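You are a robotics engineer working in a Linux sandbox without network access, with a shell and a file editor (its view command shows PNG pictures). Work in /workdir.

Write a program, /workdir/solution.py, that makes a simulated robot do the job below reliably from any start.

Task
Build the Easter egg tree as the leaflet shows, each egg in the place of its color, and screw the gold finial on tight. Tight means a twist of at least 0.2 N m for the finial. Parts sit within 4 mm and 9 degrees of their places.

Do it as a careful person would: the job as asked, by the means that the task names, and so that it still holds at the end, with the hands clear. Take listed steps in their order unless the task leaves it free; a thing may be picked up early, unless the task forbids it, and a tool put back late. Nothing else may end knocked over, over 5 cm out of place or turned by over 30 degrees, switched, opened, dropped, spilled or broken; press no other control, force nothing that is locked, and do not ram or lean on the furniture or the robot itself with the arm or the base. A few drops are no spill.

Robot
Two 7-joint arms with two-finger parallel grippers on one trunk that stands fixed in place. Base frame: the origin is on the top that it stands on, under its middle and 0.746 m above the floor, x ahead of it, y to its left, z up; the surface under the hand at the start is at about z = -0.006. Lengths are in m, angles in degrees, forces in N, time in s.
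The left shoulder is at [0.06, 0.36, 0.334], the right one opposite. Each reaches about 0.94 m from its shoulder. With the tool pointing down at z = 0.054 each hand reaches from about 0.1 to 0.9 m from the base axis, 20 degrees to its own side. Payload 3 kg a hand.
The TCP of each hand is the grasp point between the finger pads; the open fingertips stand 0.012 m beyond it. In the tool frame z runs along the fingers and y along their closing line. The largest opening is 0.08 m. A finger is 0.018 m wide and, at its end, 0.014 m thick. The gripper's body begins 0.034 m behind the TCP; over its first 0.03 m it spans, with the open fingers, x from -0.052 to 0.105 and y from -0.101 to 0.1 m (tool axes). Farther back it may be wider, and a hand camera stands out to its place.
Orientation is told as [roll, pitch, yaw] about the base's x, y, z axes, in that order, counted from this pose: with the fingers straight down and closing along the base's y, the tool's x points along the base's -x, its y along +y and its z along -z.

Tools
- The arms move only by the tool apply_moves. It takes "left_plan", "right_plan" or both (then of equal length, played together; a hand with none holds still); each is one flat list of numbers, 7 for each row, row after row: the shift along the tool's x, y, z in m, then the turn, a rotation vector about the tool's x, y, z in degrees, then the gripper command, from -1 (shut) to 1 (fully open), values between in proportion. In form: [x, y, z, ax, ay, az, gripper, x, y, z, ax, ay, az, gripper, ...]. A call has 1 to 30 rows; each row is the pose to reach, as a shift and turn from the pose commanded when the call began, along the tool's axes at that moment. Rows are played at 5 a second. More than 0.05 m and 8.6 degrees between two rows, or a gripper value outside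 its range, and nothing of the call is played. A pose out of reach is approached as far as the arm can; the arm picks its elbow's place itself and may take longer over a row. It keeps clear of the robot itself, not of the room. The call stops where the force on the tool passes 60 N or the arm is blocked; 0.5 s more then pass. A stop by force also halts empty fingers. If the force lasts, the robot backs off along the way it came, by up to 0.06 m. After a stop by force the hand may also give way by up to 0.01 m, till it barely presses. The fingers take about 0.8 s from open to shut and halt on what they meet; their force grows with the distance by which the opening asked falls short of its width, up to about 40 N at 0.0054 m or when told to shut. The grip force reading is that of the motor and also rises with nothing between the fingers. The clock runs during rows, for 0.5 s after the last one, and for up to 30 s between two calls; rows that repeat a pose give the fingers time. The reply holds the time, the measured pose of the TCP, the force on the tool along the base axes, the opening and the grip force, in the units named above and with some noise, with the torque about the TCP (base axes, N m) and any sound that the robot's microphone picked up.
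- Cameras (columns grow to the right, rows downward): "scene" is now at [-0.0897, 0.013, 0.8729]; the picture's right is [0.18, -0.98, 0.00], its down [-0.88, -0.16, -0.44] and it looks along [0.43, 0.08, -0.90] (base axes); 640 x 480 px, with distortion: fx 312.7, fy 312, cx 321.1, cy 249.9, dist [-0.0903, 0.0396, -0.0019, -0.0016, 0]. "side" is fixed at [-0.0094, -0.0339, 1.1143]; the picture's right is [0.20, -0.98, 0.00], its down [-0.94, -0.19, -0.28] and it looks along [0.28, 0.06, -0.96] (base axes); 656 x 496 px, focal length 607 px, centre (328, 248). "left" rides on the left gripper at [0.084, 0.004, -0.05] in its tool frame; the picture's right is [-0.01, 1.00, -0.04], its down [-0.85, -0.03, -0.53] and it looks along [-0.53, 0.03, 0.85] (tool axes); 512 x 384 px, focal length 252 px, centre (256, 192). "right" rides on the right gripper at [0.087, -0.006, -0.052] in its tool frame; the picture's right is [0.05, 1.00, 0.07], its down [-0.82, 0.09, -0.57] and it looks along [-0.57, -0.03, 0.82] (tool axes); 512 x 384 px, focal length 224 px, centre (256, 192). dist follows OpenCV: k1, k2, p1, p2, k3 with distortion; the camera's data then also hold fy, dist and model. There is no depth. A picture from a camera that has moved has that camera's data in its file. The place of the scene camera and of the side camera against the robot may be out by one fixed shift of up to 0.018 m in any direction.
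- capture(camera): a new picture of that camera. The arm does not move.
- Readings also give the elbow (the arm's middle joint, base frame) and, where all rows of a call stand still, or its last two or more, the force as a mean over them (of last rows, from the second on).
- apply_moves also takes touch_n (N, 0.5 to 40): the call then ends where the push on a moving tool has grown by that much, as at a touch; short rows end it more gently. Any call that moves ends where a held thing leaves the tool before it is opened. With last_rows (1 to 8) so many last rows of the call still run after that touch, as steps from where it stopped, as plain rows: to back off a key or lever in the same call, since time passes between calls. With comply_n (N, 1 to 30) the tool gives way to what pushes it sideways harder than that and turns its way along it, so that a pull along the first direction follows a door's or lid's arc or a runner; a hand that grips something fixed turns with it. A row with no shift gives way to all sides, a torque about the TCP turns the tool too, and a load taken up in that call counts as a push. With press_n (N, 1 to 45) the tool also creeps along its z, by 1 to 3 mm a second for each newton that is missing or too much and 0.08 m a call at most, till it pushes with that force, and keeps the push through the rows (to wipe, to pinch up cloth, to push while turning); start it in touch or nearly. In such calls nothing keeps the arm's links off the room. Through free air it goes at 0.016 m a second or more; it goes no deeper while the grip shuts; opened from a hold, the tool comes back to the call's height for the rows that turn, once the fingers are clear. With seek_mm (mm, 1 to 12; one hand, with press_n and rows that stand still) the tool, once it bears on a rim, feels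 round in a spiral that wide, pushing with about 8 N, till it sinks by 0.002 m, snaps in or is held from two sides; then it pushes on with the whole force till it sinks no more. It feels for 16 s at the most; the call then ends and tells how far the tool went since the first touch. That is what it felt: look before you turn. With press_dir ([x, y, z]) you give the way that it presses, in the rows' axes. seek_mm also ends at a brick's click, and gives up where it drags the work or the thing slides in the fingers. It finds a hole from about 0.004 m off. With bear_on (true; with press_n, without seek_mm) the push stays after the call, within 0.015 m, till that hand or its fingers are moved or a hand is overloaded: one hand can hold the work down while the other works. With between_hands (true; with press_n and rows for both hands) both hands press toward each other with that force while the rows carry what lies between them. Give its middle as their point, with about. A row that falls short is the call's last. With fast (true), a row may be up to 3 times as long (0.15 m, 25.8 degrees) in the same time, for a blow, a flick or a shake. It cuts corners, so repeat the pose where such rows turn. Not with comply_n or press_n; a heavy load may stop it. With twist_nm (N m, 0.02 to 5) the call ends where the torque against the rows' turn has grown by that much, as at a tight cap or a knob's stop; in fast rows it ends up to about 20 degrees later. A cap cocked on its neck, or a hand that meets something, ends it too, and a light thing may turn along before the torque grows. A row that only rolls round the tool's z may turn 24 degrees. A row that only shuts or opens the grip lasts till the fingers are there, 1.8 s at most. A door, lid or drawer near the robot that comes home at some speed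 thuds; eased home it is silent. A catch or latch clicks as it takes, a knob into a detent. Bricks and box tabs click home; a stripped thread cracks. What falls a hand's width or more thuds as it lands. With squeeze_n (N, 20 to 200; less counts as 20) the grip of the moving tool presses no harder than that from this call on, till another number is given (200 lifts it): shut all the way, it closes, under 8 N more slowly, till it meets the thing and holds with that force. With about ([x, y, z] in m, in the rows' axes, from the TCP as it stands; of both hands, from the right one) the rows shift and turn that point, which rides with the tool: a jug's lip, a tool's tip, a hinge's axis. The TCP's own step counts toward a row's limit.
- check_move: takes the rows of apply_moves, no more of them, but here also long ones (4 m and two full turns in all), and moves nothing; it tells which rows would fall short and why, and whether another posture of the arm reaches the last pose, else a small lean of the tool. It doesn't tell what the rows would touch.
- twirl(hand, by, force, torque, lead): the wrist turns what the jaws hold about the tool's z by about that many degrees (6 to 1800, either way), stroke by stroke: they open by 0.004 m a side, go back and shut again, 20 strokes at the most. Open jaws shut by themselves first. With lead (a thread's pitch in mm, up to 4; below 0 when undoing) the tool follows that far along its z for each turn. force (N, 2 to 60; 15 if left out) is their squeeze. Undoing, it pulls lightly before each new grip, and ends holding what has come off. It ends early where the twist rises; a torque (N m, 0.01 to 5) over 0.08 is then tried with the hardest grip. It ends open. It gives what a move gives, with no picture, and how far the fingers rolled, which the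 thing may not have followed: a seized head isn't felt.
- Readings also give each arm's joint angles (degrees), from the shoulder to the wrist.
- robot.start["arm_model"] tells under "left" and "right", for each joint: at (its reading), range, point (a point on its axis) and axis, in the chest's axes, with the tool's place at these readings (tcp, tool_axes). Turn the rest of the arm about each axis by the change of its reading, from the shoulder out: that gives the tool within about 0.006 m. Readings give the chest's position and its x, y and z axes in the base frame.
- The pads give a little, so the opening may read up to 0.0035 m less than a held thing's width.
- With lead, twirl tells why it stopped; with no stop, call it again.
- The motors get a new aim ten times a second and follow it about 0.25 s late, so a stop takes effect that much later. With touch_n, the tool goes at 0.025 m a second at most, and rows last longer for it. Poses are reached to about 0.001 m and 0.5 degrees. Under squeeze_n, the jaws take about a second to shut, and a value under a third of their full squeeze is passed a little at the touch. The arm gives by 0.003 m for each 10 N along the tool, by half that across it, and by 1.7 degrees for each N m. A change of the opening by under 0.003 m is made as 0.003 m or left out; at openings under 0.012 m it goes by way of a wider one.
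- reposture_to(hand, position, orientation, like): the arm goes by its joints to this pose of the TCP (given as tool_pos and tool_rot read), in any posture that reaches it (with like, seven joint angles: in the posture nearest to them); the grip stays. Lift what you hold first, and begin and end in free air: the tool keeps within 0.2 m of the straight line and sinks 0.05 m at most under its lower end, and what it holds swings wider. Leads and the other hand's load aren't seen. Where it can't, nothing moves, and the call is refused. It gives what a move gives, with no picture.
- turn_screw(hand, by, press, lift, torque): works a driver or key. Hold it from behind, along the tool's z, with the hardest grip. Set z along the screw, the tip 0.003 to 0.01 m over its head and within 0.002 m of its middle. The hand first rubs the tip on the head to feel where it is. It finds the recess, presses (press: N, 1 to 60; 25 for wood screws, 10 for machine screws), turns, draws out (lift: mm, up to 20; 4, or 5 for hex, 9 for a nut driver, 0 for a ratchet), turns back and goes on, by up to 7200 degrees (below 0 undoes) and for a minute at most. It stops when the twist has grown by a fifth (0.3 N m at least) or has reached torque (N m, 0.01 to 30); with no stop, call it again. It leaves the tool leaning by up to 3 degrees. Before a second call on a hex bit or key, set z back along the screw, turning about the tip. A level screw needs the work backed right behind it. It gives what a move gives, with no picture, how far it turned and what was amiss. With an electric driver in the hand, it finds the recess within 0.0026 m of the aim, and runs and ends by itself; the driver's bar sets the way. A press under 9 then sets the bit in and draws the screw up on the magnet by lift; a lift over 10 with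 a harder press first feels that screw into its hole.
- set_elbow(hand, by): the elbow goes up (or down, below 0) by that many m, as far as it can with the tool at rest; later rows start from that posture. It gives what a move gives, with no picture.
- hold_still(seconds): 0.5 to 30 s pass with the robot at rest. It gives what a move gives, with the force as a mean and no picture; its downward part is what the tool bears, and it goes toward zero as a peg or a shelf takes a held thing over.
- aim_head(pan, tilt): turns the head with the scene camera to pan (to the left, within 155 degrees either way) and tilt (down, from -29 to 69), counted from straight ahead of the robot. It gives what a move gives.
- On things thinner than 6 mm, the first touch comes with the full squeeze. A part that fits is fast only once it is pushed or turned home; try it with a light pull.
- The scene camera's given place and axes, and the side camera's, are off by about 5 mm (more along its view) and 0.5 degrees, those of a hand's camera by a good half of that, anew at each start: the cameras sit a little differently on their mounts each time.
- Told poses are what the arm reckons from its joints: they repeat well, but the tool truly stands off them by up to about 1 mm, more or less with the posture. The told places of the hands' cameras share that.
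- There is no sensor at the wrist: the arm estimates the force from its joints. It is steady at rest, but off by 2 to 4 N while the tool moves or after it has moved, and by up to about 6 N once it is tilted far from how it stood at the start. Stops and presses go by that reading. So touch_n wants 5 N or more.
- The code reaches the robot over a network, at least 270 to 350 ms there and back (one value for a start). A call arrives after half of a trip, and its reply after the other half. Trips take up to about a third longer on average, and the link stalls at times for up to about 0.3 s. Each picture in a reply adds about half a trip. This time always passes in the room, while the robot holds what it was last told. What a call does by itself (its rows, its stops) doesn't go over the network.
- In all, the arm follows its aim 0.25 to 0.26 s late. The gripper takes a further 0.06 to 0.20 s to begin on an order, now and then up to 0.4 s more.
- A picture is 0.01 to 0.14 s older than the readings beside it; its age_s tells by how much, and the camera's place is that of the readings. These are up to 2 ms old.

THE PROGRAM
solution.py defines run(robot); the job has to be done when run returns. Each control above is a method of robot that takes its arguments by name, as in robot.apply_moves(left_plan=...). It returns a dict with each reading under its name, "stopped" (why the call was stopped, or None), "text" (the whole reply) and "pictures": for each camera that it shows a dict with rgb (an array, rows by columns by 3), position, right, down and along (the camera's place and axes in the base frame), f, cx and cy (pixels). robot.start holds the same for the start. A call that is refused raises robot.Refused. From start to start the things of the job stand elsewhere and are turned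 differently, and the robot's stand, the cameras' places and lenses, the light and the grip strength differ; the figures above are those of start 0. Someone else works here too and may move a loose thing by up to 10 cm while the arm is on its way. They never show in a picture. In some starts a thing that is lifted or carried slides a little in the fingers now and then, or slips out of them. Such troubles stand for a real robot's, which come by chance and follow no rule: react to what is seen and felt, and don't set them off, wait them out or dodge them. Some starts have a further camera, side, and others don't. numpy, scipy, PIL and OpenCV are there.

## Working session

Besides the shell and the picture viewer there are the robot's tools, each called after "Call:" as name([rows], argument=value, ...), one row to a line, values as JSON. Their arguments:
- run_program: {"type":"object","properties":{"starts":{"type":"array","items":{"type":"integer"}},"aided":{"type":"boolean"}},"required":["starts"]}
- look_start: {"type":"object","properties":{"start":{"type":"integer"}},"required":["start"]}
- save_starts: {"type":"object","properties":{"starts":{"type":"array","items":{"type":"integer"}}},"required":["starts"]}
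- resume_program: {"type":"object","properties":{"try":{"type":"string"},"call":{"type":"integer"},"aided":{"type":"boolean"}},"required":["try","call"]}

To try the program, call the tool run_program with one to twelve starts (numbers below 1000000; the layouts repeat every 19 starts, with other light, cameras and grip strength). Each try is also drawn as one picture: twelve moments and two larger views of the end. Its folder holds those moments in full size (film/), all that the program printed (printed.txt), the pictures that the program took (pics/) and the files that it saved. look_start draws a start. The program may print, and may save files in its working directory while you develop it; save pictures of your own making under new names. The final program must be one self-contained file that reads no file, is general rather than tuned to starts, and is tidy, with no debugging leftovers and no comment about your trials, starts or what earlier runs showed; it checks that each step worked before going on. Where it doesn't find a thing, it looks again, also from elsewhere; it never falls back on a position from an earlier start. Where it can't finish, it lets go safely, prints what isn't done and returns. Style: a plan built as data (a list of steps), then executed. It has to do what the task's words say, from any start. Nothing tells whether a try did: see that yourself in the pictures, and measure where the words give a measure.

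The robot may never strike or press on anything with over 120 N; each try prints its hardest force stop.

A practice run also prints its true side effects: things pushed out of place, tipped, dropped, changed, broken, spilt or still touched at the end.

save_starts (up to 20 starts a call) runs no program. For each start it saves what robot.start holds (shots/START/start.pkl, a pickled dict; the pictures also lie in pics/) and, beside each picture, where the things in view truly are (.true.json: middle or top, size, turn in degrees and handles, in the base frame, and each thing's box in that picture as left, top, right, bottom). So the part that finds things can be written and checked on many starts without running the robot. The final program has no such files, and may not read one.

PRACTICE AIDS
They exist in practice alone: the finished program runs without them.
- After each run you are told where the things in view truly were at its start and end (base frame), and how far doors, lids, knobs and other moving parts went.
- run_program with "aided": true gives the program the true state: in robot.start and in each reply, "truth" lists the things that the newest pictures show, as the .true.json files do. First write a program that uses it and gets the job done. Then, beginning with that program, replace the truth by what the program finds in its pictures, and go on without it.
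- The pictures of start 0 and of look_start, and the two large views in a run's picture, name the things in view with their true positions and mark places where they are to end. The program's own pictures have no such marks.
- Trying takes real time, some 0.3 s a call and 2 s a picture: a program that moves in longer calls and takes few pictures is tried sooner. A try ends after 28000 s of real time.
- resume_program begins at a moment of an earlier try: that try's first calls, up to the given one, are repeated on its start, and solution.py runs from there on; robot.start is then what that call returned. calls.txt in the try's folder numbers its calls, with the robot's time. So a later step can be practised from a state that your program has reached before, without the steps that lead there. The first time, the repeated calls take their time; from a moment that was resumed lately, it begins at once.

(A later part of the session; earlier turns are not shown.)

```bash
cd /workdir && cat dev/g3.py dev/chk.py dev/meas.py dev/tw.sh; cat dev/debug.py | head -120
```

```text
"""stand's turn (wood grain) per phase of a debug run, and the branches' yaws against the mat"""
from dev.st import *
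exec(open('dev/exp10.py').read().split('def run(')[0])
def states(run): return sorted(int(f.split('_')[-1][:-4]) for f in glob.glob('runs/%s/state_*.pkl'%run))
def fine_yaws(T,mat):
    out=[]
    for n in('longest','long','short','shortest'):
        b=T.get(n+' branch')
        out.append(wrap(b['yaw']-mat,90) if b and b['centre'][2]>0.045 else np.nan)
    return np.array(out)
if __name__=='__main__':
  for run in sys.argv[1:]:
    S=[s for s in shots(run) if s['cam']!='scene']; N=states(run); B=load_state('%s/state_%d.pkl'%(run,N[0])); bench=B.bench; mat=heading(bench.mat.x)
    tags=list(dict.fromkeys(s['tag'] for s in S))
    def at(n): return load_state('%s/state_%d.pkl'%(run,min([k for k in N if k>=n]or[N[-1]]))).bench.stand.pose.p
    def G(ss): return grain(bench,[shot(B,s) for s in ss],at(ss[-1]['n']))
    sv=[s for s in S if s['tag']=='']; ref=G(sv)
    out=['L/R %.1f(%.2f)'%turned(G([s for s in sv if s['cam']=='left']),G([s for s in sv if s['cam']=='right']))]
    groups=[('t1',[s for s in S if 'longest' in s['tag'] and 'egg' not in s['tag']]),('t2',[s for s in S if 'long b' in s['tag'] and 'egg' not in s['tag']]),
      ('t34',[s for s in S if 'short' in s['tag'] and 'egg' not in s['tag']]),('fin',[s for s in S if 'screw' in s['tag']][:-3]),('after',[s for s in S if 'screw' in s['tag']][-3:]),
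      ('eggs',[s for s in S if 'egg' in s['tag']]),('end',[s for s in S if 'look' in s['tag']])]
    for name,ss in groups:
        if ss:
            with np.errstate(all='ignore'): out.append(name+' %.1f(%.2f)'%turned(ref,G(ss)))
    print(run,' '.join(out),flush=True)
"""montage: leaflet close-up and last tree picture of each run"""
import sys,glob,json,numpy as np,cv2
cols=[]
for run in sys.argv[1:]:
    P=sorted(glob.glob('runs/%s/pics/*_[lr]*.png'%run),key=lambda p:int(p.split('/')[-1].split('_')[0]))
    hand=[p for p in P if not p.split('/')[-1].startswith('000')]
    def upright(p):
        im=cv2.imread(p); d=json.load(open(p[:-4]+'.json'))
        return cv2.rotate(im,cv2.ROTATE_180) if d['down'][2]>0 else im
    a=[upright(p) for p in (hand[8],hand[-1])]
    a=np.vstack([cv2.resize(x,(400,300),interpolation=cv2.INTER_AREA) for x in a]); cv2.putText(a,run,(4,16),0,0.55,(0,0,255),2); cols.append(a)
cv2.imwrite('/tmp/a.png',np.hstack(cols))
from dev.st import *
import json
def pics(run,lo,hi):
    out=[]
    for f in sorted(glob.glob('/workdir/runs/%s/pics/*.json'%run)):
        n,cam=os.path.basename(f)[:-5].split('_')
        if cam in SIDES and lo<=int(n)<hi:
            d=json.load(open(f)); d['rgb']=cv2.imread(f[:-5]+'.png')[...,::-1]; out.append(Picture(d,told_camera(d),cam))
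    return out
END={ # true end places of the outer eggs (pink, blue | green, yellow) and the inner ones (blue, pink | yellow, green), and of the post
 '051_start9':[(373,161),(392,-81),(481,47),(283,33),(377,113),(386,-33),(436,43),(328,37),(382,40)],
 '051_start10':[(435,130),(397,-101),(511,0),(322,27),(426,84),(407,-56),(467,6),(365,21),(416,14)],
 '051_start11':[(352,187),(357,-47),(450,73),(258,68),(353,141),(355,-1),(406,70),(302,71),(354,70)],
 '051_start12':[(368,140),(358,-95),(459,18),(266,26),(366,93),(361,-49),(416,20),(311,23),(363,22)],
 '051_start13':[(375,171),(399,-71),(486,60),(287,41),(381,123),(393,-23),(441,52),(333,48),(387,50)],
 '052_start14':[(386,108),(414,-132),(500,0),(302,-22),(393,61),(409,-83),(454,-5),(347,-17),(401,-11)],
 '052_start15':[(357,184),(383,-50),(466,78),(274,56),(361,138),(379,-3),(422,75),(318,62),(370,68)],
 '052_start16':[(398,102),(366,-144),(483,-36),(281,-8),(393,52),(372,-96),(436,-30),(327,-15),(382,-22)],
 '052_start17':[(412,96),(384,-147),(498,-35),(299,-14),(406,49),(392,-98),(452,-34),(344,-16),(398,-25)],
 '052_start18':[(336,158),(358,-78),(445,50),(250,29),(342,112),(352,-31),(400,45),(294,35),(347,40)]}
if __name__=='__main__':
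  for run in list(END)[int(sys.argv[1]):int(sys.argv[2])]:
    d=json.load(open('/workdir/runs/%s/pics/001_scene.json'%run)); d['rgb']=cv2.imread('/workdir/runs/%s/pics/001_scene.png'%run)[...,::-1]
    kit=Kit(0.96); mat,_=locate_mat(Picture(d,told_camera(d),'scene'),np.array(Kit.MAT[:2])*kit.mm)
    bench=Bench(kit,mat); P=pics(run,2,200)[:25]
    c,_,bench.sheet=calibrate(P,bench.sheet,bench.SHEET)
    for p in P: p.pose=p.pose.nudged(c[p.name])
    Finder(bench,NO_BALLS).measure_mat(P); yaw=heading(bench.mat.x); E=np.array(END[run],float)
    want=[E[8]+s*r*bench.kit.scale*level(yaw+a)[:2] for r,a in zip(Kit.PEG_RADII,(90,0,90,0)) for s in (1,-1)]
    off=[round(wrap(heading(E[2*k]-E[2*k+1])-yaw,90),1) for k in range(4)]
    print(run,'mat yaw %.1f'%yaw,'post moved %.1f mm'%length(E[8]-1000*bench.stand.pose.p[:2]),'branch deg',off,'worst egg %.1f mm'%length(E[:8]-want).max(),flush=True)
#!/bin/sh
# twists per stroke
for d in runs/$1*; do python - $d <<'E'
import re,sys
L=open(sys.argv[1]+'/log.txt').read(); a=L.find('STEP screw'); b=L.find('The finial takes')
rows=[m for m in (re.match(r'(\d+) [\d.]+ apply (\w) (\[.*?\]) (\[.*?\]) F (\[.*?\]) (\S+) w (\S+)(.*)',l) for l in L[a:b].split('\n')) if m]
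out=[]
for p,q in zip(rows,rows[1:]):
    if 'torque grew' in p[8]: out.append('S')
    if p[2]==q[2] and float(q[7])-float(p[7])>0.008 and eval(p[3])[2]>0.15: out.append('%.2f'%(float(p[6])-float(q[6])))
print(sys.argv[1],' '.join(out))
E
done

# ---- development wrapper
import builtins,traceback
_run=run; _print=builtins.print; SPY=[None]; BUILD=[None]
import sys
def print(*a):
    _print(*a); log('PRINT',*a)
    if sys.exc_info()[0] not in (None,Trouble): log('BUG',traceback.format_exc()); _print('BUG',traceback.format_exc())
def _f(v,k=1000,n=1): return np.round(np.asarray(v)*k,n).tolist()
def true_of(t):
    if t.pose is None or not SPY[0].truth: return ''
    c=t.pose((0,0,(t.shape.top-t.shape.foot)/2)); U=[u for u in SPY[0].truth if t.kind in u['name'] and (t.kind in('bead','stand') or u['name'].split()[0]==t.name.split()[0])]
    if not U: return ''
    u=min(U,key=lambda u:length(c-u['centre'])); return 'ERR %s tilt %.0f/%s'%(_f(c-u['centre']),angle_between(t.pose.z,EZ),u['tilt'])+(' yaw %.1f/%s'%(heading(t.pose.x),u['yaw']) if t.kind=='branch' else '')
def hook(cls,name,after,before=None):
    old=getattr(cls,name)
    def new(s,*a,**k):
        t0=time.time(); b=before and before(s,*a,**k); r=old(s,*a,**k); after(s,a,k,r,time.time()-t0,b); return r
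    setattr(cls,name,new)
def state(B):
    tag=SPY[0].n
    keep=[(o,o.robot) for o in [B,B.eyes,*B.arms]]
    for o,_ in keep: o.robot=None
    import types
    class P(pickle.Pickler):
        def persistent_id(s,o):
            if isinstance(o,(type,types.FunctionType)) and getattr(o,'__module__',None)==Builder.__module__: return o.__qualname__
    try: P(open('state_%d.pkl'%tag,'wb')).dump(B)
    except Exception as e: log('no state',e)
    for o,r in keep: o.robot=r
def load_state(path):
    class U(pickle.Unpickler):
        def persistent_load(s,n): return eval(n,globals())
    return U(open(path,'rb')).load()
def _step(s,step):
    BUILD[0]=s; SPY[0].tag=step.text; log('==== STEP',step.text,'call',SPY[0].n); state(s)
hook(Builder,'attempt',lambda s,a,k,r,t,b:log('==== done' if r else '==== FAILED',a[0].text,'%.0fs'%t,true_of(a[0].thing) if a[0].thing else ''),_step)
hook(Builder,'prepare',lambda s,a,k,r,t,b:[log('scale',s.bench.kit.scale,'stand',_f(s.bench.stand.pose.p),heading(s.bench.mat.x),'%.0fs'%t)]+[log('  ',x.name,x.state,x.pose and _f(x.pose.p),true_of(x)) for x in s.bench.things])
hook(Finder,'fit',lambda s,a,k,r,t,b:(len(a)<4 or r.support>0.3) and len(a[1]) and log('    fit',a[0].name,'sup %.2f n %d'%(r.support,r.count),'d',_f(r.pose.p-b.p),'%.1f'%r.pose.angle_to(b)),lambda s,*a,**k:a[3] if len(a)>3 else a[0].pose)
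hook(Finder,'in_hand',lambda s,a,k,r,t,b:log('    in hand',r,'sup %.2f/%.2f'%(LAST[0].support,max(f.support for f in LAST[1:])),'d',_f((a[0].pose.p-b.p)@a[2].R),_f(rotvec(a[0].pose.R@b.R.T)@a[2].R,57.3),true_of(a[0]),'%.1fs'%t),lambda s,*a:LAST.clear() or a[0].pose)
hook(Finder,'find_lost',lambda s,a,k,r,t,b:log('  find_lost',r,'%.1fs'%t,[(x.name,x.state,x.pose and _f(x.pose.p),true_of(x)) for x in b][:3]),lambda s,*a:s.bench.having('lost'))
hook(Planner,'to_take',lambda s,a,k,r,t,b:log('  to_take',a[0].name,'ghost' if len(a)>2 else '',r and (round(float(r[0]),2),r[1].arm.side,_f(r[1].path[-1].p),'tilt %.0f'%np.degrees(np.arcsin(r[1].path[-1].x[2]))),'%.1fs'%t))
hook(Handler,'approach',lambda s,a,k,r,t,b:log('  seat',_f(r[1].p),'goal',_f(a[0].pose.p)))
hook(Builder,'sits',lambda s,a,k,r,t,b:log('  sits',a[0].thing.name,r))
LAST=[None]; _fit=fit
def fit(*a,**k):
    LAST.append(_fit(*a,**k)); del LAST[:-60]; return LAST[-1]
def patch_state(B):
    for a in B.arms: a.trail=getattr(a,'trail',[]); a.failures=getattr(a,"failures",[]); a.bite=getattr(a,"bite",a.width); a.hand=Hand(a.told_mount,a.side); a.linkage.owners=np.concatenate([np.full(len(balls), link) for link, balls in a.linkage.bulk])
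Builder.TRIES=9
ASKEW=False
if ASKEW:
    _op=Builder.over_post
    def _over(s,step,height):
        import dataclasses,random
        if step.action is Builder.thread_branch:
            a=random.choice((-1,1))*random.uniform(4,8); log('ASKEW',a); step=dataclasses.replace(step,seat=step.seat@Pose(turn(EZ,a)))
        return _op(s,step,height)
    Builder.over_post=_over
RESUME=None
def run(robot):
    robot=SPY[0]=Spy(robot); t0=time.time()
    try:
        if RESUME:
            B=load_state(RESUME); robot.n=int(RESUME.split('_')[-1][:-4])
            for o in [B,B.eyes,*B.arms]: o.robot=robot
            patch_state(B)
            B.plan,full=[s for s in B.plan],B.plan
            for step in full:
                if not step.done and not B.attempt(step) and step.vital: break
            B.finish()
        else: _run(robot)
        B=BUILD[0]
        if B and robot.truth:
            robot.capture(camera='scene')
            for s in B.plan:
                if s.thing: log('FINAL',s.text,s.thing.state,true_of(s.thing))
    except Exception: log(traceback.format_exc()); raise
    finally:
        pickle.dump(dict(start=robot.start,shots=robot.shots),open('shots.pkl','wb')); import resource; print('wall %.0f robot %.0f calls %d rss %d'%(time.time()-t0,robot.wall,robot.n,resource.getrusage(0).ru_maxrss/1000))
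```

```bash
cd /workdir && md5sum solution.py && cat src/p5_bench.py
```

```text
f4effc6e6500b8b56539d91b6c35d738  solution.py

# ---------------------------------------------------------------- the bench

WHITE, WOOD, GOLD = np.zeros(2), 0.13 * level(36)[:2], 0.3 * level(46)[:2]


@dataclass(eq=False)
class Thing:
    name: str
    shape: Shape
    colour: np.ndarray = None
    pose: Pose = None
    state: str = "lost"  # or "loose", "held", "built", "gone"
    doubted_at: np.ndarray = None

    @property
    def kind(self):
        return self.shape.kind

    @property
    def upright(self):
        return self.pose.z[2] > 0.95

    def balls(self):
        return placed(self.pose, self.shape.balls)

    def doubt(self, even_again=False):
        """Has it looked for anew, unless that was done at this very spot before. Tells whether it now counts as lost."""
        if even_again or self.doubted_at is None or length(self.pose.p - self.doubted_at) > 4 * MM:
            self.state, self.doubted_at = "lost", self.pose.p
        return self.state == "lost"


class Bench:
    """What is known of the work place. The furniture is kept clear of by its distance from the mat."""

    SHEET = np.array([0.42, 0.30])
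    TABLE = np.array([(-0.44, -0.61), (0.395, 0.62)])

    def __init__(self, kit, mat):
        self.sheet = mat @ Pose(turn(EY, -60) @ turn(EZ, -90), (0.183, 0, -0.004))
        self.things = []
        self.surveyed = False
        self.lay_out(kit, mat)

    def lay_out(self, kit, mat):
        self.kit, self.mat, self.half_mat = kit, mat, np.array(Kit.MAT) * kit.mm * (0.5, 0.5, 1)
        self.stand = Thing("stand", kit.stand, pose=mat @ Pose(p=35 * kit.mm * EX), state="built")

    def ground(self):
        half = self.half_mat
        plates = [Box((-0.13, side * 0.26, -0.03), (0.14, side * 0.46, 0)) for side in (-1, 1)]
        return Obstacles([Box((-1, -1, -1), (1, 2, -half[2]), self.mat), Box(-half, half * (1, 1, 0), self.mat), *plates])

    def furniture(self):
        mm, (_, right), (far, _) = self.kit.mm, *self.TABLE
        boxes = [Box(low, high, self.mat) for low, high in (
            ((far, -1, -1), (1, 2, 2)), ((-1, -1, -1), (1, right, 2)),
            ((far - 0.225, -1, 0.645), (1, 2, 2)), ((far - 0.095, -1, 0.545), (1, 2, 2)))]
        doubt = 0 if self.surveyed else 0.02
        wide, high = self.SHEET * (0.5, 1) + (2 * doubt, 0)
        boxes.append(Box((-wide, -0.004, -0.12), (wide, high, doubt), self.sheet))
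        rim = [(-wide, 0, -0.003), (-wide, high, -0.003), (wide, high, -0.003), (wide, 0, -0.003)]
        balls = [placed(self.sheet, chain(a, b, 0.005, 0.01)) for a, b in zip(rim, rim[1:])]
        holders = [chain((-85, y, 6), (145, y, 6), 6, 7) for y in (205, 287)]
        holders += [(-115, y, 5, 6) for y in (-105, -35, 35, 105)]
        holders += [(x, y, 6, 4.5) for x in (23, 102) for y in (-182, -246, -310, -374)]
        return Obstacles(boxes, balls + [placed(self.mat, np.vstack(holders) * mm)])

    def having(self, *states):
        return [thing for thing in [self.stand, *self.things] if thing.state in states]

    def balls(self, without=()):
        return np.vstack([NO_BALLS] + [thing.balls() for thing in self.having("loose", "built") if thing not in without])

    def obstacles(self, without=(), ground=True):
        found = self.furniture() + Obstacles(balls=[self.balls(without)]) + (self.ground() if ground else Obstacles())
        if not self.surveyed:
            found += Obstacles(balls=[swollen(self.stand.balls(), 0.02)])
        if not self.surveyed or self.having("lost"):
            found += Obstacles([Box((-1, -1, -1), (1, 1, 0.05), self.mat)])
        return found

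    def floor(self, points):
        """The height of the mat or the table under each point."""
        half = self.half_mat
        return self.mat.p[2] - half[2] * (np.abs(self.mat.local(points)[..., :2]) > half[:2]).any(-1)

    def move_tree(self, shift=0.0, yaw=0.0):
        post = self.stand.pose.p
        for thing in self.having("built"):
            thing.pose = thing.pose.turned_about(post, turn(EZ, yaw)).shifted(shift)


# ---------------------------------------------------------------- telling what the pictures show

class Finder:
    """Finds and measures things in pictures, and keeps the bench's record up to date."""

    SURE = 0.38  # the support from which a thing counts as seen

    def __init__(self, bench, robot_balls):
        self.bench, self.robot_balls = bench, robot_balls

    def hiders(self, without=()):
        return np.vstack([self.robot_balls, self.bench.balls(without)])

    def views_of(self, point, pictures, without=(), count=4):
        """The nearest of the pictures that have a point in plain view."""
        hiders, point = self.hiders(without), point[None]
        clear = [picture for picture in pictures
                 if picture.sees(picture.project(point))[0] and not hidden_by(hiders, picture.pose.p, point)[0]]
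        return sorted(clear, key=lambda picture: length(picture.pose.p - point[0]))[:count]

    def fit(self, thing, pictures, spread, guess=None, pivot=None):
        return fit(thing.shape, guess or thing.pose, pictures, spread, thing.colour, self.hiders([thing]), pivot)

    def measure_mat(self, pictures):
        """Gives the kit its size, and the mat and the stand their places; tells whether that worked."""
        bench = self.bench
        colour = np.median(tint(blend(pictures, lattice(bench.mat, (-0.12, -0.35), (0.12, 0.35), 0.01))[0]), axis=(0, 1))
        best, kit = Fit(bench.mat), bench.kit
        for scale in (0.96, 0.92, 1.0, 1.04, 0.88):
            found = best
            for spread in leeway((12, 12, 6), (0, 0, 1), 0.02), leeway(3, (0, 0, 0.4), 0.006):
                found = fit(Kit(scale).mat, found.pose, pictures, spread, colour)
                scale *= found.stretch
            if found.support > best.support:
                best, kit = found, Kit(scale)
        bench.lay_out(kit, best.pose)
        stand = self.fit(bench.stand, pictures, leeway((4, 4, 2), 0))
        bench.mat.p[2], bench.stand.pose = stand.pose.p[2], stand.pose
        return min(best.support, stand.support) > self.SURE

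    def read_leaflet(self, pictures):
        """From the view from above: for each branch, its heading and the colours at its two ends. None if unread."""
        sheet, cell, drawn_at, shrink = self.bench.sheet, 0.8 * MM, np.array([0.103, 0.047]), 0.284 * MM
        low = drawn_at - (0.13, 0.06)
        colours, _ = blend(self.views_of(sheet((*drawn_at, 0)), pictures, count=5), lattice(sheet, low, 2 * drawn_at - low, cell))
        colours = cv2.GaussianBlur(colours, (0, 0), 1.5)
        tints, cells = tint(colours / np.percentile(colours, 80)), np.indices(colours.shape[:2]).transpose(1, 2, 0)
        vivid = np.minimum(length(tints), 0.15)

        def shown(image, offsets):
            return np.array([resample(image, (cells + offset[:2] * shrink / cell)[..., ::-1], cv2.INTER_LINEAR,
                                      cv2.BORDER_CONSTANT) for offset in offsets])

        between = np.vstack([circle(4, phase) for phase in (0.35, 0.5, 0.65)])
        disc = shown(colours.mean(-1), between * 88).mean(0) - shown(colours.mean(-1), between * 68).mean(0)
        middle = np.unravel_index(np.argmax(disc), disc.shape)
        if disc[middle] < 0.3 * np.percentile(colours, 80):
            return None
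        self.bench.sheet = sheet.shifted(sheet.x * (low[0] + middle[0] * cell - drawn_at[0]))
        layouts = [[first + 90 * (k % 2) for k in range(len(Kit.PEG_RADII))] for first in (0, 90)]
        dots = [[end * radius * level(yaw) for radius, yaw in zip(Kit.PEG_RADII, yaws) for end in (1, -1)] for yaws in layouts]
        clearness = [shown(vivid, offsets)[:, middle[0], middle[1]] for offsets in dots]
        best = int(np.argmax(np.mean(clearness, axis=1)))
        if clearness[best].min() < 0.05:
            return None
        return list(zip(layouts[best], shown(tints, dots[best])[:, middle[0], middle[1]].reshape(-1, 2, 2)))

    def round_spots(self, pictures, height):
        """(centre, pictures of it, tint) for each round outline that no known thing accounts for."""
        bench, radius = self.bench, self.bench.kit.bead.radius
        centres = lattice(bench.mat, *bench.TABLE, 2.5 * MM)
        centres[..., 2] = bench.floor(centres) + height * bench.kit.mm
        score = roundness(pictures, centres, radius)
        peaks = (score == cv2.dilate(score, np.ones((13, 13)))) & (score > 0.15)
        found = centres[peaks][np.argsort(-score[peaks])]
        unknown = Obstacles(balls=[bench.balls()]).gap(found) > 0.4 * radius
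        found = found[unknown & (box_gap(bench.furniture().boxes, found) > -0.015)]
        views = [self.views_of(centre, pictures) for centre in found[:60]]
        return [(centre, seen, ball_colour(seen, centre, radius)) for centre, seen in zip(found, views) if seen]

    def recognise(self, shape, centre, views, colour, without=()):
        """The way of standing or lying in which a round shape fits best at a spot."""
        hiders = self.hiders(without)

        def lying(yaw, lean):
            guess = Pose(turn(EZ, yaw) @ turn(EY, lean), centre) @ Pose(p=-shape.waist * EZ)
            return fit(shape, guess, views, leeway((3, 3, 2), (10, 10, 20)), colour, hiders)

        standing = max((fit(shape, Pose(p=centre + shift - shape.waist * EZ), views, leeway((3, 3, 2.5), 0), colour, hiders)
                        for shift in (0, *6 * MM * circle(5))), key=Fit.evidence)
        best = max((lying(yaw, 95) for yaw in range(0, 180 if shape.kind == "bead" else 360, 45)), key=Fit.evidence)
        best = max(best, lying(0, 0), *(lying(heading(best.pose.z) + flip, 60) for flip in (0, 180)), key=Fit.evidence)
        if abs(best.pose.z[2]) > 0.8 and standing.evidence() > 0.6 * best.evidence():
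            return standing
        return max(standing, best, key=Fit.evidence)

    def find_branches(self, spots, pictures):
        """A branch shows as white round ends and a white round middle. Its pegs are faint; in doubt they point up."""
        ends = [centre for centre, _, colour in spots if length(colour) < 0.06]
        for thing in [thing for thing in self.bench.having("lost") if thing.kind == "branch"]:
            radius, fits = thing.shape.peg[0], []
            for a, b in itertools.combinations(ends, 2):
                spans = ((a + b) / 2, 2 * radius), (a, radius), (b, radius)
                for middle in [middle for middle, span in spans if abs(length(b - a) - span) < 8 * MM]:
                    guess = Pose(turn(EZ, heading(b - a)) @ turn(EY, angle_between(b - a, EZ) - 90), middle)
                    bar, views = guess(np.linspace(-radius * EX, radius * EX, 16)), self.views_of(middle, pictures, count=5)
                    if views and np.mean(length(tint(blend(views, bar)[0])) < 0.05) > 0.7:
                        fits += [self.fit(thing, views, leeway((3, 3, 5), (6, 3, 2)), guess @ Pose(turn(EX, roll)), guess)
                                 for roll in (0, 180)]
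            found = max(fits, key=lambda one: one.evidence() + 3 * one.pose.z[2], default=None)
            if found and found.support > self.SURE + 0.1:
                thing.pose, thing.state = found.pose, "loose"

    def find_round_things(self, spots):
        things = [thing for thing in self.bench.things if thing.kind != "branch"]
        lost = [thing for thing in things if thing.state == "lost"]
        taken, wanted = Obstacles(balls=[self.bench.balls()]), list(lost)
        merits, fits, furniture = np.zeros((len(lost), len(spots))), {}, self.bench.furniture()
        for k, (centre, views, colour) in enumerate(spots):
            alike = [thing for thing in things
                     if hue_gap(thing.colour, colour) < 28 and length(colour) > 0.3 * length(thing.colour)]
            afloat = (taken + furniture + self.bench.ground()).gap(centre[None])[0] > 24 * MM
            if not set(alike) & set(wanted) or taken.gap(centre[None])[0] < 6 * MM or afloat:
                continue
            fits[k] = {shape: self.recognise(shape, centre, views, colour) for shape in {thing.shape for thing in alike}}
            shape, best = max(fits[k].items(), key=lambda pair: pair[1].evidence())
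            in_furniture = (box_gap(furniture.boxes, best.pose(shape.balls[:, :3])) - shape.balls[:, 3]).min() < -6 * MM
            if best.support > self.SURE and best.evidence() > 12 and not in_furniture:
                taken += Obstacles(balls=[placed(best.pose, shape.balls)])
                match = next((thing for thing in wanted if thing in alike and thing.shape is shape), None)
                wanted = [thing for thing in wanted if thing is not match]
                evidence = np.array([fits[k][thing.shape].evidence() if thing in alike else 0 for thing in lost])
                merits[:, k] = evidence * (evidence > 0.6 * best.evidence()) * evidence / best.evidence()
        for row, k in zip(*linear_sum_assignment(-merits)):
            if merits[row, k] > 0:
                thing, found = lost[row], fits[k][lost[row].shape]
                thing.pose = found.pose
                if found.evidence() > 25 and np.sum(found.by_view > self.SURE) > 1:
                    thing.state, thing.colour = "loose", spots[k][2]

    def find_lost(self, pictures, heights=(16,)):
        """Looks for all lost things in these pictures, their middles so many mm above the floor."""
        spots = []
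        for height in heights:
            if self.bench.having("lost"):
                spots.append(self.round_spots(pictures, height))
                self.find_branches(sum(spots, []), pictures)
                self.find_round_things(spots[-1])
        return not self.bench.having("lost")

    def look_again(self, thing, picture):
        """Measures a loose thing anew; it is lost if the picture shows its place without it. Tells whether it is still there."""
        degrees = 1 if thing.kind == "branch" else 0 if thing.upright else (0.7, 0.7, 3)
        found = max((self.fit(thing, [picture], leeway((mm, mm, 0.8), degrees)) for mm in (3, 1)), key=Fit.evidence)
        if found.support > self.SURE:
            thing.pose = found.pose
        elif found.count > 20:
            thing.doubt(even_again=found.support < self.SURE / 2)
        return thing.state == "loose"

    def check_neighbours(self, thing, picture):
        """Notices when things near this one are no longer where they were."""
        for other in self.bench.having("loose"):
            near = other is not thing and length(other.pose.p - picture.pose.p) < 0.25
            if near and self.views_of(other.pose.p, [picture], [other]):
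                found = self.fit(other, [picture], leeway(2, 1))
                if found.count > 40 and found.support < 0.25:
                    other.state = "lost"

    def in_hand(self, thing, picture, tool):
        """Measures how a thing sits in the fingers, and blanks it out of the picture. Tells whether it was made out."""
        pivot = Pose(tool.R, tool.p if thing.kind == "branch" else thing.pose(thing.shape.waist * EZ))
        colour = None if thing.kind == "branch" else thing.colour
        found = fit(thing.shape, thing.pose, [picture], leeway((1, 0.3, 0.7), (0.4, 0.7, 0.4)), colour, pivot=pivot)
        degrees, pitches = (2, 7, 2), (-42, -21, 0, 21, 42)
        if thing.kind == "branch":
            degrees, pitches = (1, 4, 0.5), (-26, -16, -6, 0, 6, 16)
        elif thing.kind != "bead" and angle_between(thing.pose.z, picture.pose.p - pivot.p) < 25:
            degrees, pitches = 0.5, (0,)  # seen from its tip, it shows nothing of how it is turned
        guesses = [thing.pose.turned_about(pivot.p, turn(tool.y, pitch)).shifted(tool.R @ (x, 0, z) * MM)
                   for pitch in pitches for x, z in ((0, 0), (5, 0), (-5, 0), (0, 5))]
        guesses.append(tool @ squared(thing.shape, tool.inv @ thing.pose))
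        fits = [fit(thing.shape, guess, [picture], leeway((2.5, 0.4, 2.5), degrees), colour, pivot=pivot) for guess in guesses]
        better = [slid for slid in fits if slid.support - found.support > 0.05 + min(slid.pose.angle_to(thing.pose), 24) / 200]
        found = max(better, key=Fit.evidence, default=found)
        if found.support > self.SURE:
            thing.pose = found.pose
        for _, piece in thing.shape.pieces:
            points = thing.pose(piece)
            picture.cover(points[picture.pose.local(points)[:, 2] > 0.01])
        return found.support > self.SURE
```

```bash
cd /workdir && cat src/p6_eyes.py && cat dev/ed.py && cat dev/fake.py | head -60
```

```text
# ---------------------------------------------------------------- looking

def cheapest(options, *judges, near_enough=0.6):
    """The best (cost, result) among (cost, details...) options. Each judge in turn gives a further (cost, result) or None."""
    queue = sorted((cost, k, 0, None) for k, (cost, *_) in enumerate(options))
    while queue and np.isfinite(queue[0][0]):
        cost, k, stage, result = heapq.heappop(queue)
        if stage == len(judges):
            return cost + near_enough, result
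        verdict = judges[stage](*options[k][1:])
        if verdict:
            heapq.heappush(queue, (cost + verdict[0] - near_enough * (stage + 1 == len(judges)), k, stage + 1, verdict[1]))
    return None


class Eyes:
    """Brings the cameras to where they see what is needed."""

    SIGHT = unit((0, -0.17, 1))
    SHEET_VIEWS = (  # the point on the sheet, distance, yaw, slope, roll
        ((-0.06, 0.17), 0.24, -35, 42, 0), ((0, 0.16), 0.34, 0, 50, -65), ((0.1, 0.08), 0.19, 10, 50, 0),
        ((0.04, 0.19), 0.2, 35, 35, 0), ((0, 0.16), 0.3, 0, 50, 65))
    SWEEP = ((-0.24, 0.1), (-0.16, 0.27), (-0.12, 0.42), (0.12, 0.42), (0.16, 0.27), (0.08, 0.12))  # on one side of the mat
    OUTSKIRTS = ((-0.35, 0.15), (-0.28, 0.54), (0, 0.54), (0.3, 0.5), (0.32, 0.28))

    def __init__(self, robot, arms):
        self.robot, self.arms = robot, arms
        self.bench = self.finder = None
        self.whites = {}

    def capture(self, arm):
        data = self.robot.capture(camera=arm.side)["pictures"][arm.side]
        tool = told_camera(data) @ arm.told_mount.inv
        picture = Picture(data, tool @ arm.mount, arm.side)
        picture.white = self.whites.get(arm.side, picture.white)
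        arm.tool = tool
        for box in Hand.fingers(arm.width) + arm.hand.body[:1]:
            picture.cover(tool(box.corners))
        return picture

    def aiming(self, arm, point, distance, yaw, slope, roll=0.0):
        """The tool's pose from which its camera has a point well in view."""
        sight = arm.mount.R @ self.SIGHT
        R = tool_axes(yaw, slope - np.degrees(np.arcsin(sight[2]))) @ turn(sight, roll)
        return Pose(R, point - R @ (arm.mount.p + distance * sight))

    def view_from(self, point, options):
        """Goes to the best of these (cost, arm, pose) vantages. Gives a list with the picture from there, or an empty one."""
        obstacles = self.bench.obstacles()

        def judge(arm, pose):
            if arm.hand_gaps(*stacked([pose]), obstacles, arm.width, arm.load).min() < 0.015:
                return None
            eye = pose(arm.mount.p)
            line = np.linspace(eye, point + 0.04 * unit(eye - point), 12)
            hidden = (obstacles + arm.robot_obstacles()).gap(line).min() < 0.008
            found = arm.posture_for([pose], obstacles)
            return found and (found[0] + 3 * hidden, (arm, pose, found[1]))

        for _ in range(3):
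            best = cheapest(options, judge)
            if best is None:
                break
            arm, pose, q = best[1]
            try:
                arm.travel(q)
                return [self.capture(arm)]
            except Trouble as trouble:
                print("Looking from elsewhere:", trouble)
                options = [option for option in options if option[1] is not arm or option[2].angle_to(pose) > 25]
        return []

    def look_at(self, point, distance, slope=65, yaw=None, arms=None):
        """A picture of a point, about so far off and so steeply down, and along yaw if that is given."""
        options = []
        for arm in arms or self.arms:
            aside = 0.8 * max(0.0, -arm.sign * point[1] / 0.2) + 0.3 * arm.parked
            for turned, steeper, farther in itertools.product(range(-180, 180, 20), (0, -15, 15, 30), (0, 0.06, 0.14)):
                cost = aside + abs(steeper) / 25 + farther * 12 + (abs(turned) / 400 if yaw is None else abs(turned) / 20)
                options.append((cost, arm, self.aiming(arm, point, distance + farther, (yaw or 0) + turned, slope + steeper)))
        return self.view_from(point, options)

    def find_mat(self):
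        kit = Kit(0.96)
        for pan, tilt in (None, None), (0, 62), (15, 55), (-15, 55):
            if pan is not None:
                self.robot.aim_head(pan=pan, tilt=tilt)
            data = self.robot.capture(camera="scene")["pictures"]["scene"]
            mat, contrast = locate_mat(Picture(data, told_camera(data), "scene"), np.array(Kit.MAT[:2]) * kit.mm)
            if contrast > 0.05:
                self.bench = Bench(kit, mat)
                self.finder = Finder(self.bench, swollen(fixed_parts(self.arms), -0.01))
                for arm in self.arms:
                    arm.surroundings = self.bench.obstacles
                return
        raise Trouble("the mat is not in sight")

    def sheet_pictures(self, arm):
        sheet, pictures = self.bench.sheet, []
        for at, distance, yaw, slope, roll in self.SHEET_VIEWS:
            point, facing = sheet((*at, 0)), heading(-sheet.z)
            options = [(4 * (1 - share) + steeper / 20 + farther * 15, arm,
                        self.aiming(arm, point, distance + farther, facing + share * yaw, slope + steeper, share * roll))
                       for share in (1, 0.8, 0.6) for steeper in (0, 8, 16) for farther in (0, 0.04, 0.08)]
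            pictures += self.view_from(point, options)
        return pictures

    def sweep(self, arm, spots, distance=0.3):
        points = self.bench.mat([(x, arm.sign * y, 0) for x, y in spots])
        return [picture for point in points for picture in self.look_at(point, distance, 70, arms=[arm])]

    def round_tree(self, arm, height, distance, slope, yaws):
        point, ahead = self.bench.stand.pose(height * EZ), heading(self.bench.mat.x)
        return [picture for yaw in yaws for picture in self.look_at(point, distance, slope, ahead - arm.sign * yaw, [arm])]

    def survey(self):
        """Looks over the bench, learns how the hand cameras sit, and measures the kit. Gives the pictures."""
        self.find_mat()
        bench, pictures = self.bench, []
        for distance in 0.3, 0.24:
            for arm in self.arms[::-1]:
                pictures += self.sweep(arm, self.SWEEP, distance) + self.sheet_pictures(arm)
                pictures += self.round_tree(arm, 0.16, 0.16, 45, (20, 70))
            corrections, doubts, bench.sheet = calibrate(pictures, bench.sheet, bench.SHEET)
            if max(doubts.values()) < 0.3 * MM:
                break
        else:
            raise Trouble("the hand cameras do not see enough of the leaflet")
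        paper = lattice(bench.sheet, (-0.17, 0.02), (0.17, 0.28), 6 * MM)
        for arm in self.arms:
            own = [picture for picture in pictures if picture.name == arm.side]
            arm.mount, self.whites[arm.side] = arm.mount.nudged(corrections[arm.side]), paper_white(own, paper)
            for picture in own:
                picture.pose, picture.white = picture.pose.nudged(corrections[arm.side]), self.whites[arm.side]
        if not self.finder.measure_mat(pictures):
            pictures += [picture for arm in self.arms for picture in self.sweep(arm, self.SWEEP, 0.22)]
            if not self.finder.measure_mat(pictures):
                raise Trouble("the stand is not found on the mat")
        return pictures

    def read_leaflet(self, pictures):
        for yaw in 0, 30, -30, None:
            layout = self.finder.read_leaflet(pictures)
            if layout:
                self.bench.surveyed = True
                return layout
            if yaw is not None:
                pictures = self.look_at(self.bench.sheet((0.1, 0.05, 0)), 0.2, 55, heading(-self.bench.sheet.z) + yaw)
        raise Trouble("the leaflet cannot be read")

    def further_looks(self):
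        """Lists of new pictures: of where lost things were last seen or glimpsed, and of ever more of the bench."""
        sweeps = [lambda arm: self.sweep(arm, self.SWEEP, 0.25), lambda arm: self.sweep(arm, self.OUTSKIRTS),
                  lambda arm: self.round_tree(arm, 0.02, 0.28, 40, (0, 50, 100))]
        sweeps, visited = list(itertools.product(sweeps, sorted(self.arms, key=lambda arm: arm.parked))), []
        while True:
            hints = [np.r_[thing.pose.p[:2], self.bench.mat.p[2]] for thing in self.bench.having("lost") if thing.pose]
            hints = [hint for hint in hints if all(length(hint - other) > 0.02 for other in visited)]
            if hints and len(visited) < 8:
                visited.append(hints[0])
                for yaws in (-40, 40), (-120, 120):
                    yield [picture for yaw in yaws for picture in self.look_at(hints[0], 0.26, 70, yaw)]
            elif sweeps:
                sweep, arm = sweeps.pop(0)
                yield sweep(arm)
            else:
                return

    def search(self):
        """Looks on till all lost things are found. What stays unseen is given up."""
        pictures = []
        if self.bench.having("lost"):
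            for more in self.further_looks():
                pictures += more
                if pictures and self.finder.find_lost(pictures, (16, 28, 42)):
                    return
        for thing in self.bench.having("lost"):
            print(f"A {thing.name} is nowhere to be seen.")
            thing.state = "gone"
import glob
def sub(old,new,count=1):
    hits=[f for f in sorted(glob.glob('/workdir/src/p*.py'))+['/workdir/dev/debug.py','/workdir/dev/spy.py'] if old in open(f).read()]
    assert len(hits)==1,(hits,old)
    t=open(hits[0]).read(); assert t.count(old)==count,(t.count(old),old)
    open(hits[0],'w').write(t.replace(old,new))
"""Kinematic dry run of the whole plan with an all-knowing finder."""
from dev.st import *
import json,builtins,traceback
START=pickle.load(open('/workdir/shots/0/start.pkl','rb'))
class Refused(Exception): pass
class Fake:
    Refused=Refused
    def __init__(s,start):
        s.start=start; s.L={k:Linkage(start,k) for k in SIDES}; s.q={k:np.radians(start[k+'_joint angles']) for k in SIDES}; s.w={k:0.08 for k in SIDES}; s.n=0; s.expect=0.03; s.short=0
    def reply(s):
        s.n+=1; r=dict(stopped=None,text='')
        for k in SIDES:
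            T=s.L[k].tool(s.q[k]); r.update({k+'_tool_pos':T.p,k+'_tool_rot':Rotation.from_matrix(T.R@DOWN).as_euler('xyz',degrees=True),k+'_joint angles':np.degrees(s.q[k]),k+'_grip_width':s.w[k],k+'_contact_force':[0,0,0],k+'_wrist_torque':[0,0,0]})
        return r
    def reposture_to(s,hand,position,orientation,like): s.q[hand]=np.radians(like); return s.reply()
    def apply_moves(s,**k):
        side='left' if 'left_plan' in k else 'right'; L=s.L[side]; T=L.tool(s.q[side])
        for row in np.reshape(k[side+'_plan'],(-1,7)):
            q,ok=L.follow(s.q[side][None],T.nudged(np.r_[row[:3],np.radians(row[3:6])]))
            if not ok[0] or L.slack(q)[0]<0: s.short+=1
            s.q[side]=q[0]; s.w[side]=(row[6]+1)*0.04 or s.expect
        return s.reply()
class Pic:
    def __init__(s,p): s.pose=p
class Oracle(Finder):
    def fit(s,thing,pictures,spread,guess=None,pivot=None): return Fit(thing.pose,0.8,None,100)
    def in_hand(s,*a): return True
    def check_neighbours(s,*a): pass
    def recognise(s,*a,**k): return Fit(s.goal.pose,0.8,None,100)
def layout(B,rng,kit,plan):
    bench=B.bench; mm=kit.mm; things=bench.things
    slots=list(rng.permutation([-0.06,0.005,0.07,0.135])-0.008)
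    robot=Obstacles(balls=[TRUNK]+[a.linkage.column for a in B.arms])
    for t in things:
        if t.kind=='branch': t.pose=bench.mat@Pose(turn(EZ,90+rng.uniform(-7,7)),(slots.pop(),0.246*kit.scale,17*mm)); t.state='loose'
    for t in things:
        if t.kind!='branch': scatter(B,rng,t,(-0.115,rng.uniform(-0.105,0.105)) if t.kind=='bead' else (-0.1,-0.2) if t.kind=='finial' else (rng.choice([0.023,0.102]),rng.uniform(-0.374,-0.182)),0.13 if rng.random()<0.75 else 0.45,1 if t.kind=='finial' else 0.2 if t.kind=='egg' else 0.03,True)
def scatter(B,rng,t,at,far,tip,local=False):
    bench=B.bench; robot=Obstacles(balls=[TRUNK]+[a.linkage.column for a in B.arms])
    if not local: at=bench.mat.local(at)[:2]
    for _ in range(500):
        xy=at+level(rng.uniform(0,360))[:2]*far*rng.random()**0.7
        if not(-0.27<xy[0]<0.22 and abs(xy[1])<0.46): continue
        p=bench.mat((*xy,0)); p[2]=bench.floor(p)
        R=turn(EZ,rng.uniform(0,360))@turn(EY,(100 if t.kind=='egg' else 90)*(rng.random()<tip)); pose=resting(t.shape,p,R).pose; b=placed(pose,t.shape.balls)
        if ((bench.furniture()+robot+Obstacles(balls=[bench.balls([t])])).gap(b[:,:3])-b[:,3]).min()>0.003 and (bench.ground().gap(b[:,:3])-b[:,3]).min()>-0.003: t.pose,t.state=pose,'loose'; return
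def dry(seed,verbose=False):
    rng=np.random.default_rng(seed); robot=Fake(START); B=Builder(robot); kit=Kit(rng.uniform(0.94,1.0))
    mat=Pose(turn(EZ,rng.uniform(*MATS[3])),[rng.uniform(*MATS[k]) for k in range(3)])
    bench=B.bench=B.eyes.bench=Bench(kit,mat); bench.surveyed=True; B.finder=B.eyes.finder=Oracle(bench,NO_BALLS)
    bench.sheet=bench.sheet.shifted(mat.R@(rng.uniform(-0.01,0.01),rng.uniform(-0.03,0.03),0))
    for a in B.arms: a.surroundings=bench.obstacles; robot.q[a.side]=a.rest; a.parked=True
    for a in B.arms: a.read(robot.reply()); a.aim=a.tool
    B.eyes.capture=lambda arm:Pic(arm.tool@arm.mount)
    col=lambda h:0.2*level(h)[:2]
    B.plan=make_plan(kit,[(0,[col(-150),col(-20)]),(90,[col(140),col(50)]),(0,[col(-20),col(-150)]),(90,[col(50),col(140)])])
    bench.things=list(dict.fromkeys(t for s in B.plan for t in s.parts)); layout(B,rng,kit,B.plan)
    B.planner=Planner(bench,B.arms); H=B.handler=Handler(B.eyes,B.planner); notes=[]; stats=dict(aside=0,worst=[])
    Screwing.tighten=lambda s:True
    def confirm(step,pictures=(),old=B.confirm): step.thing.pose=B.place(step); return old(step,pictures)
```

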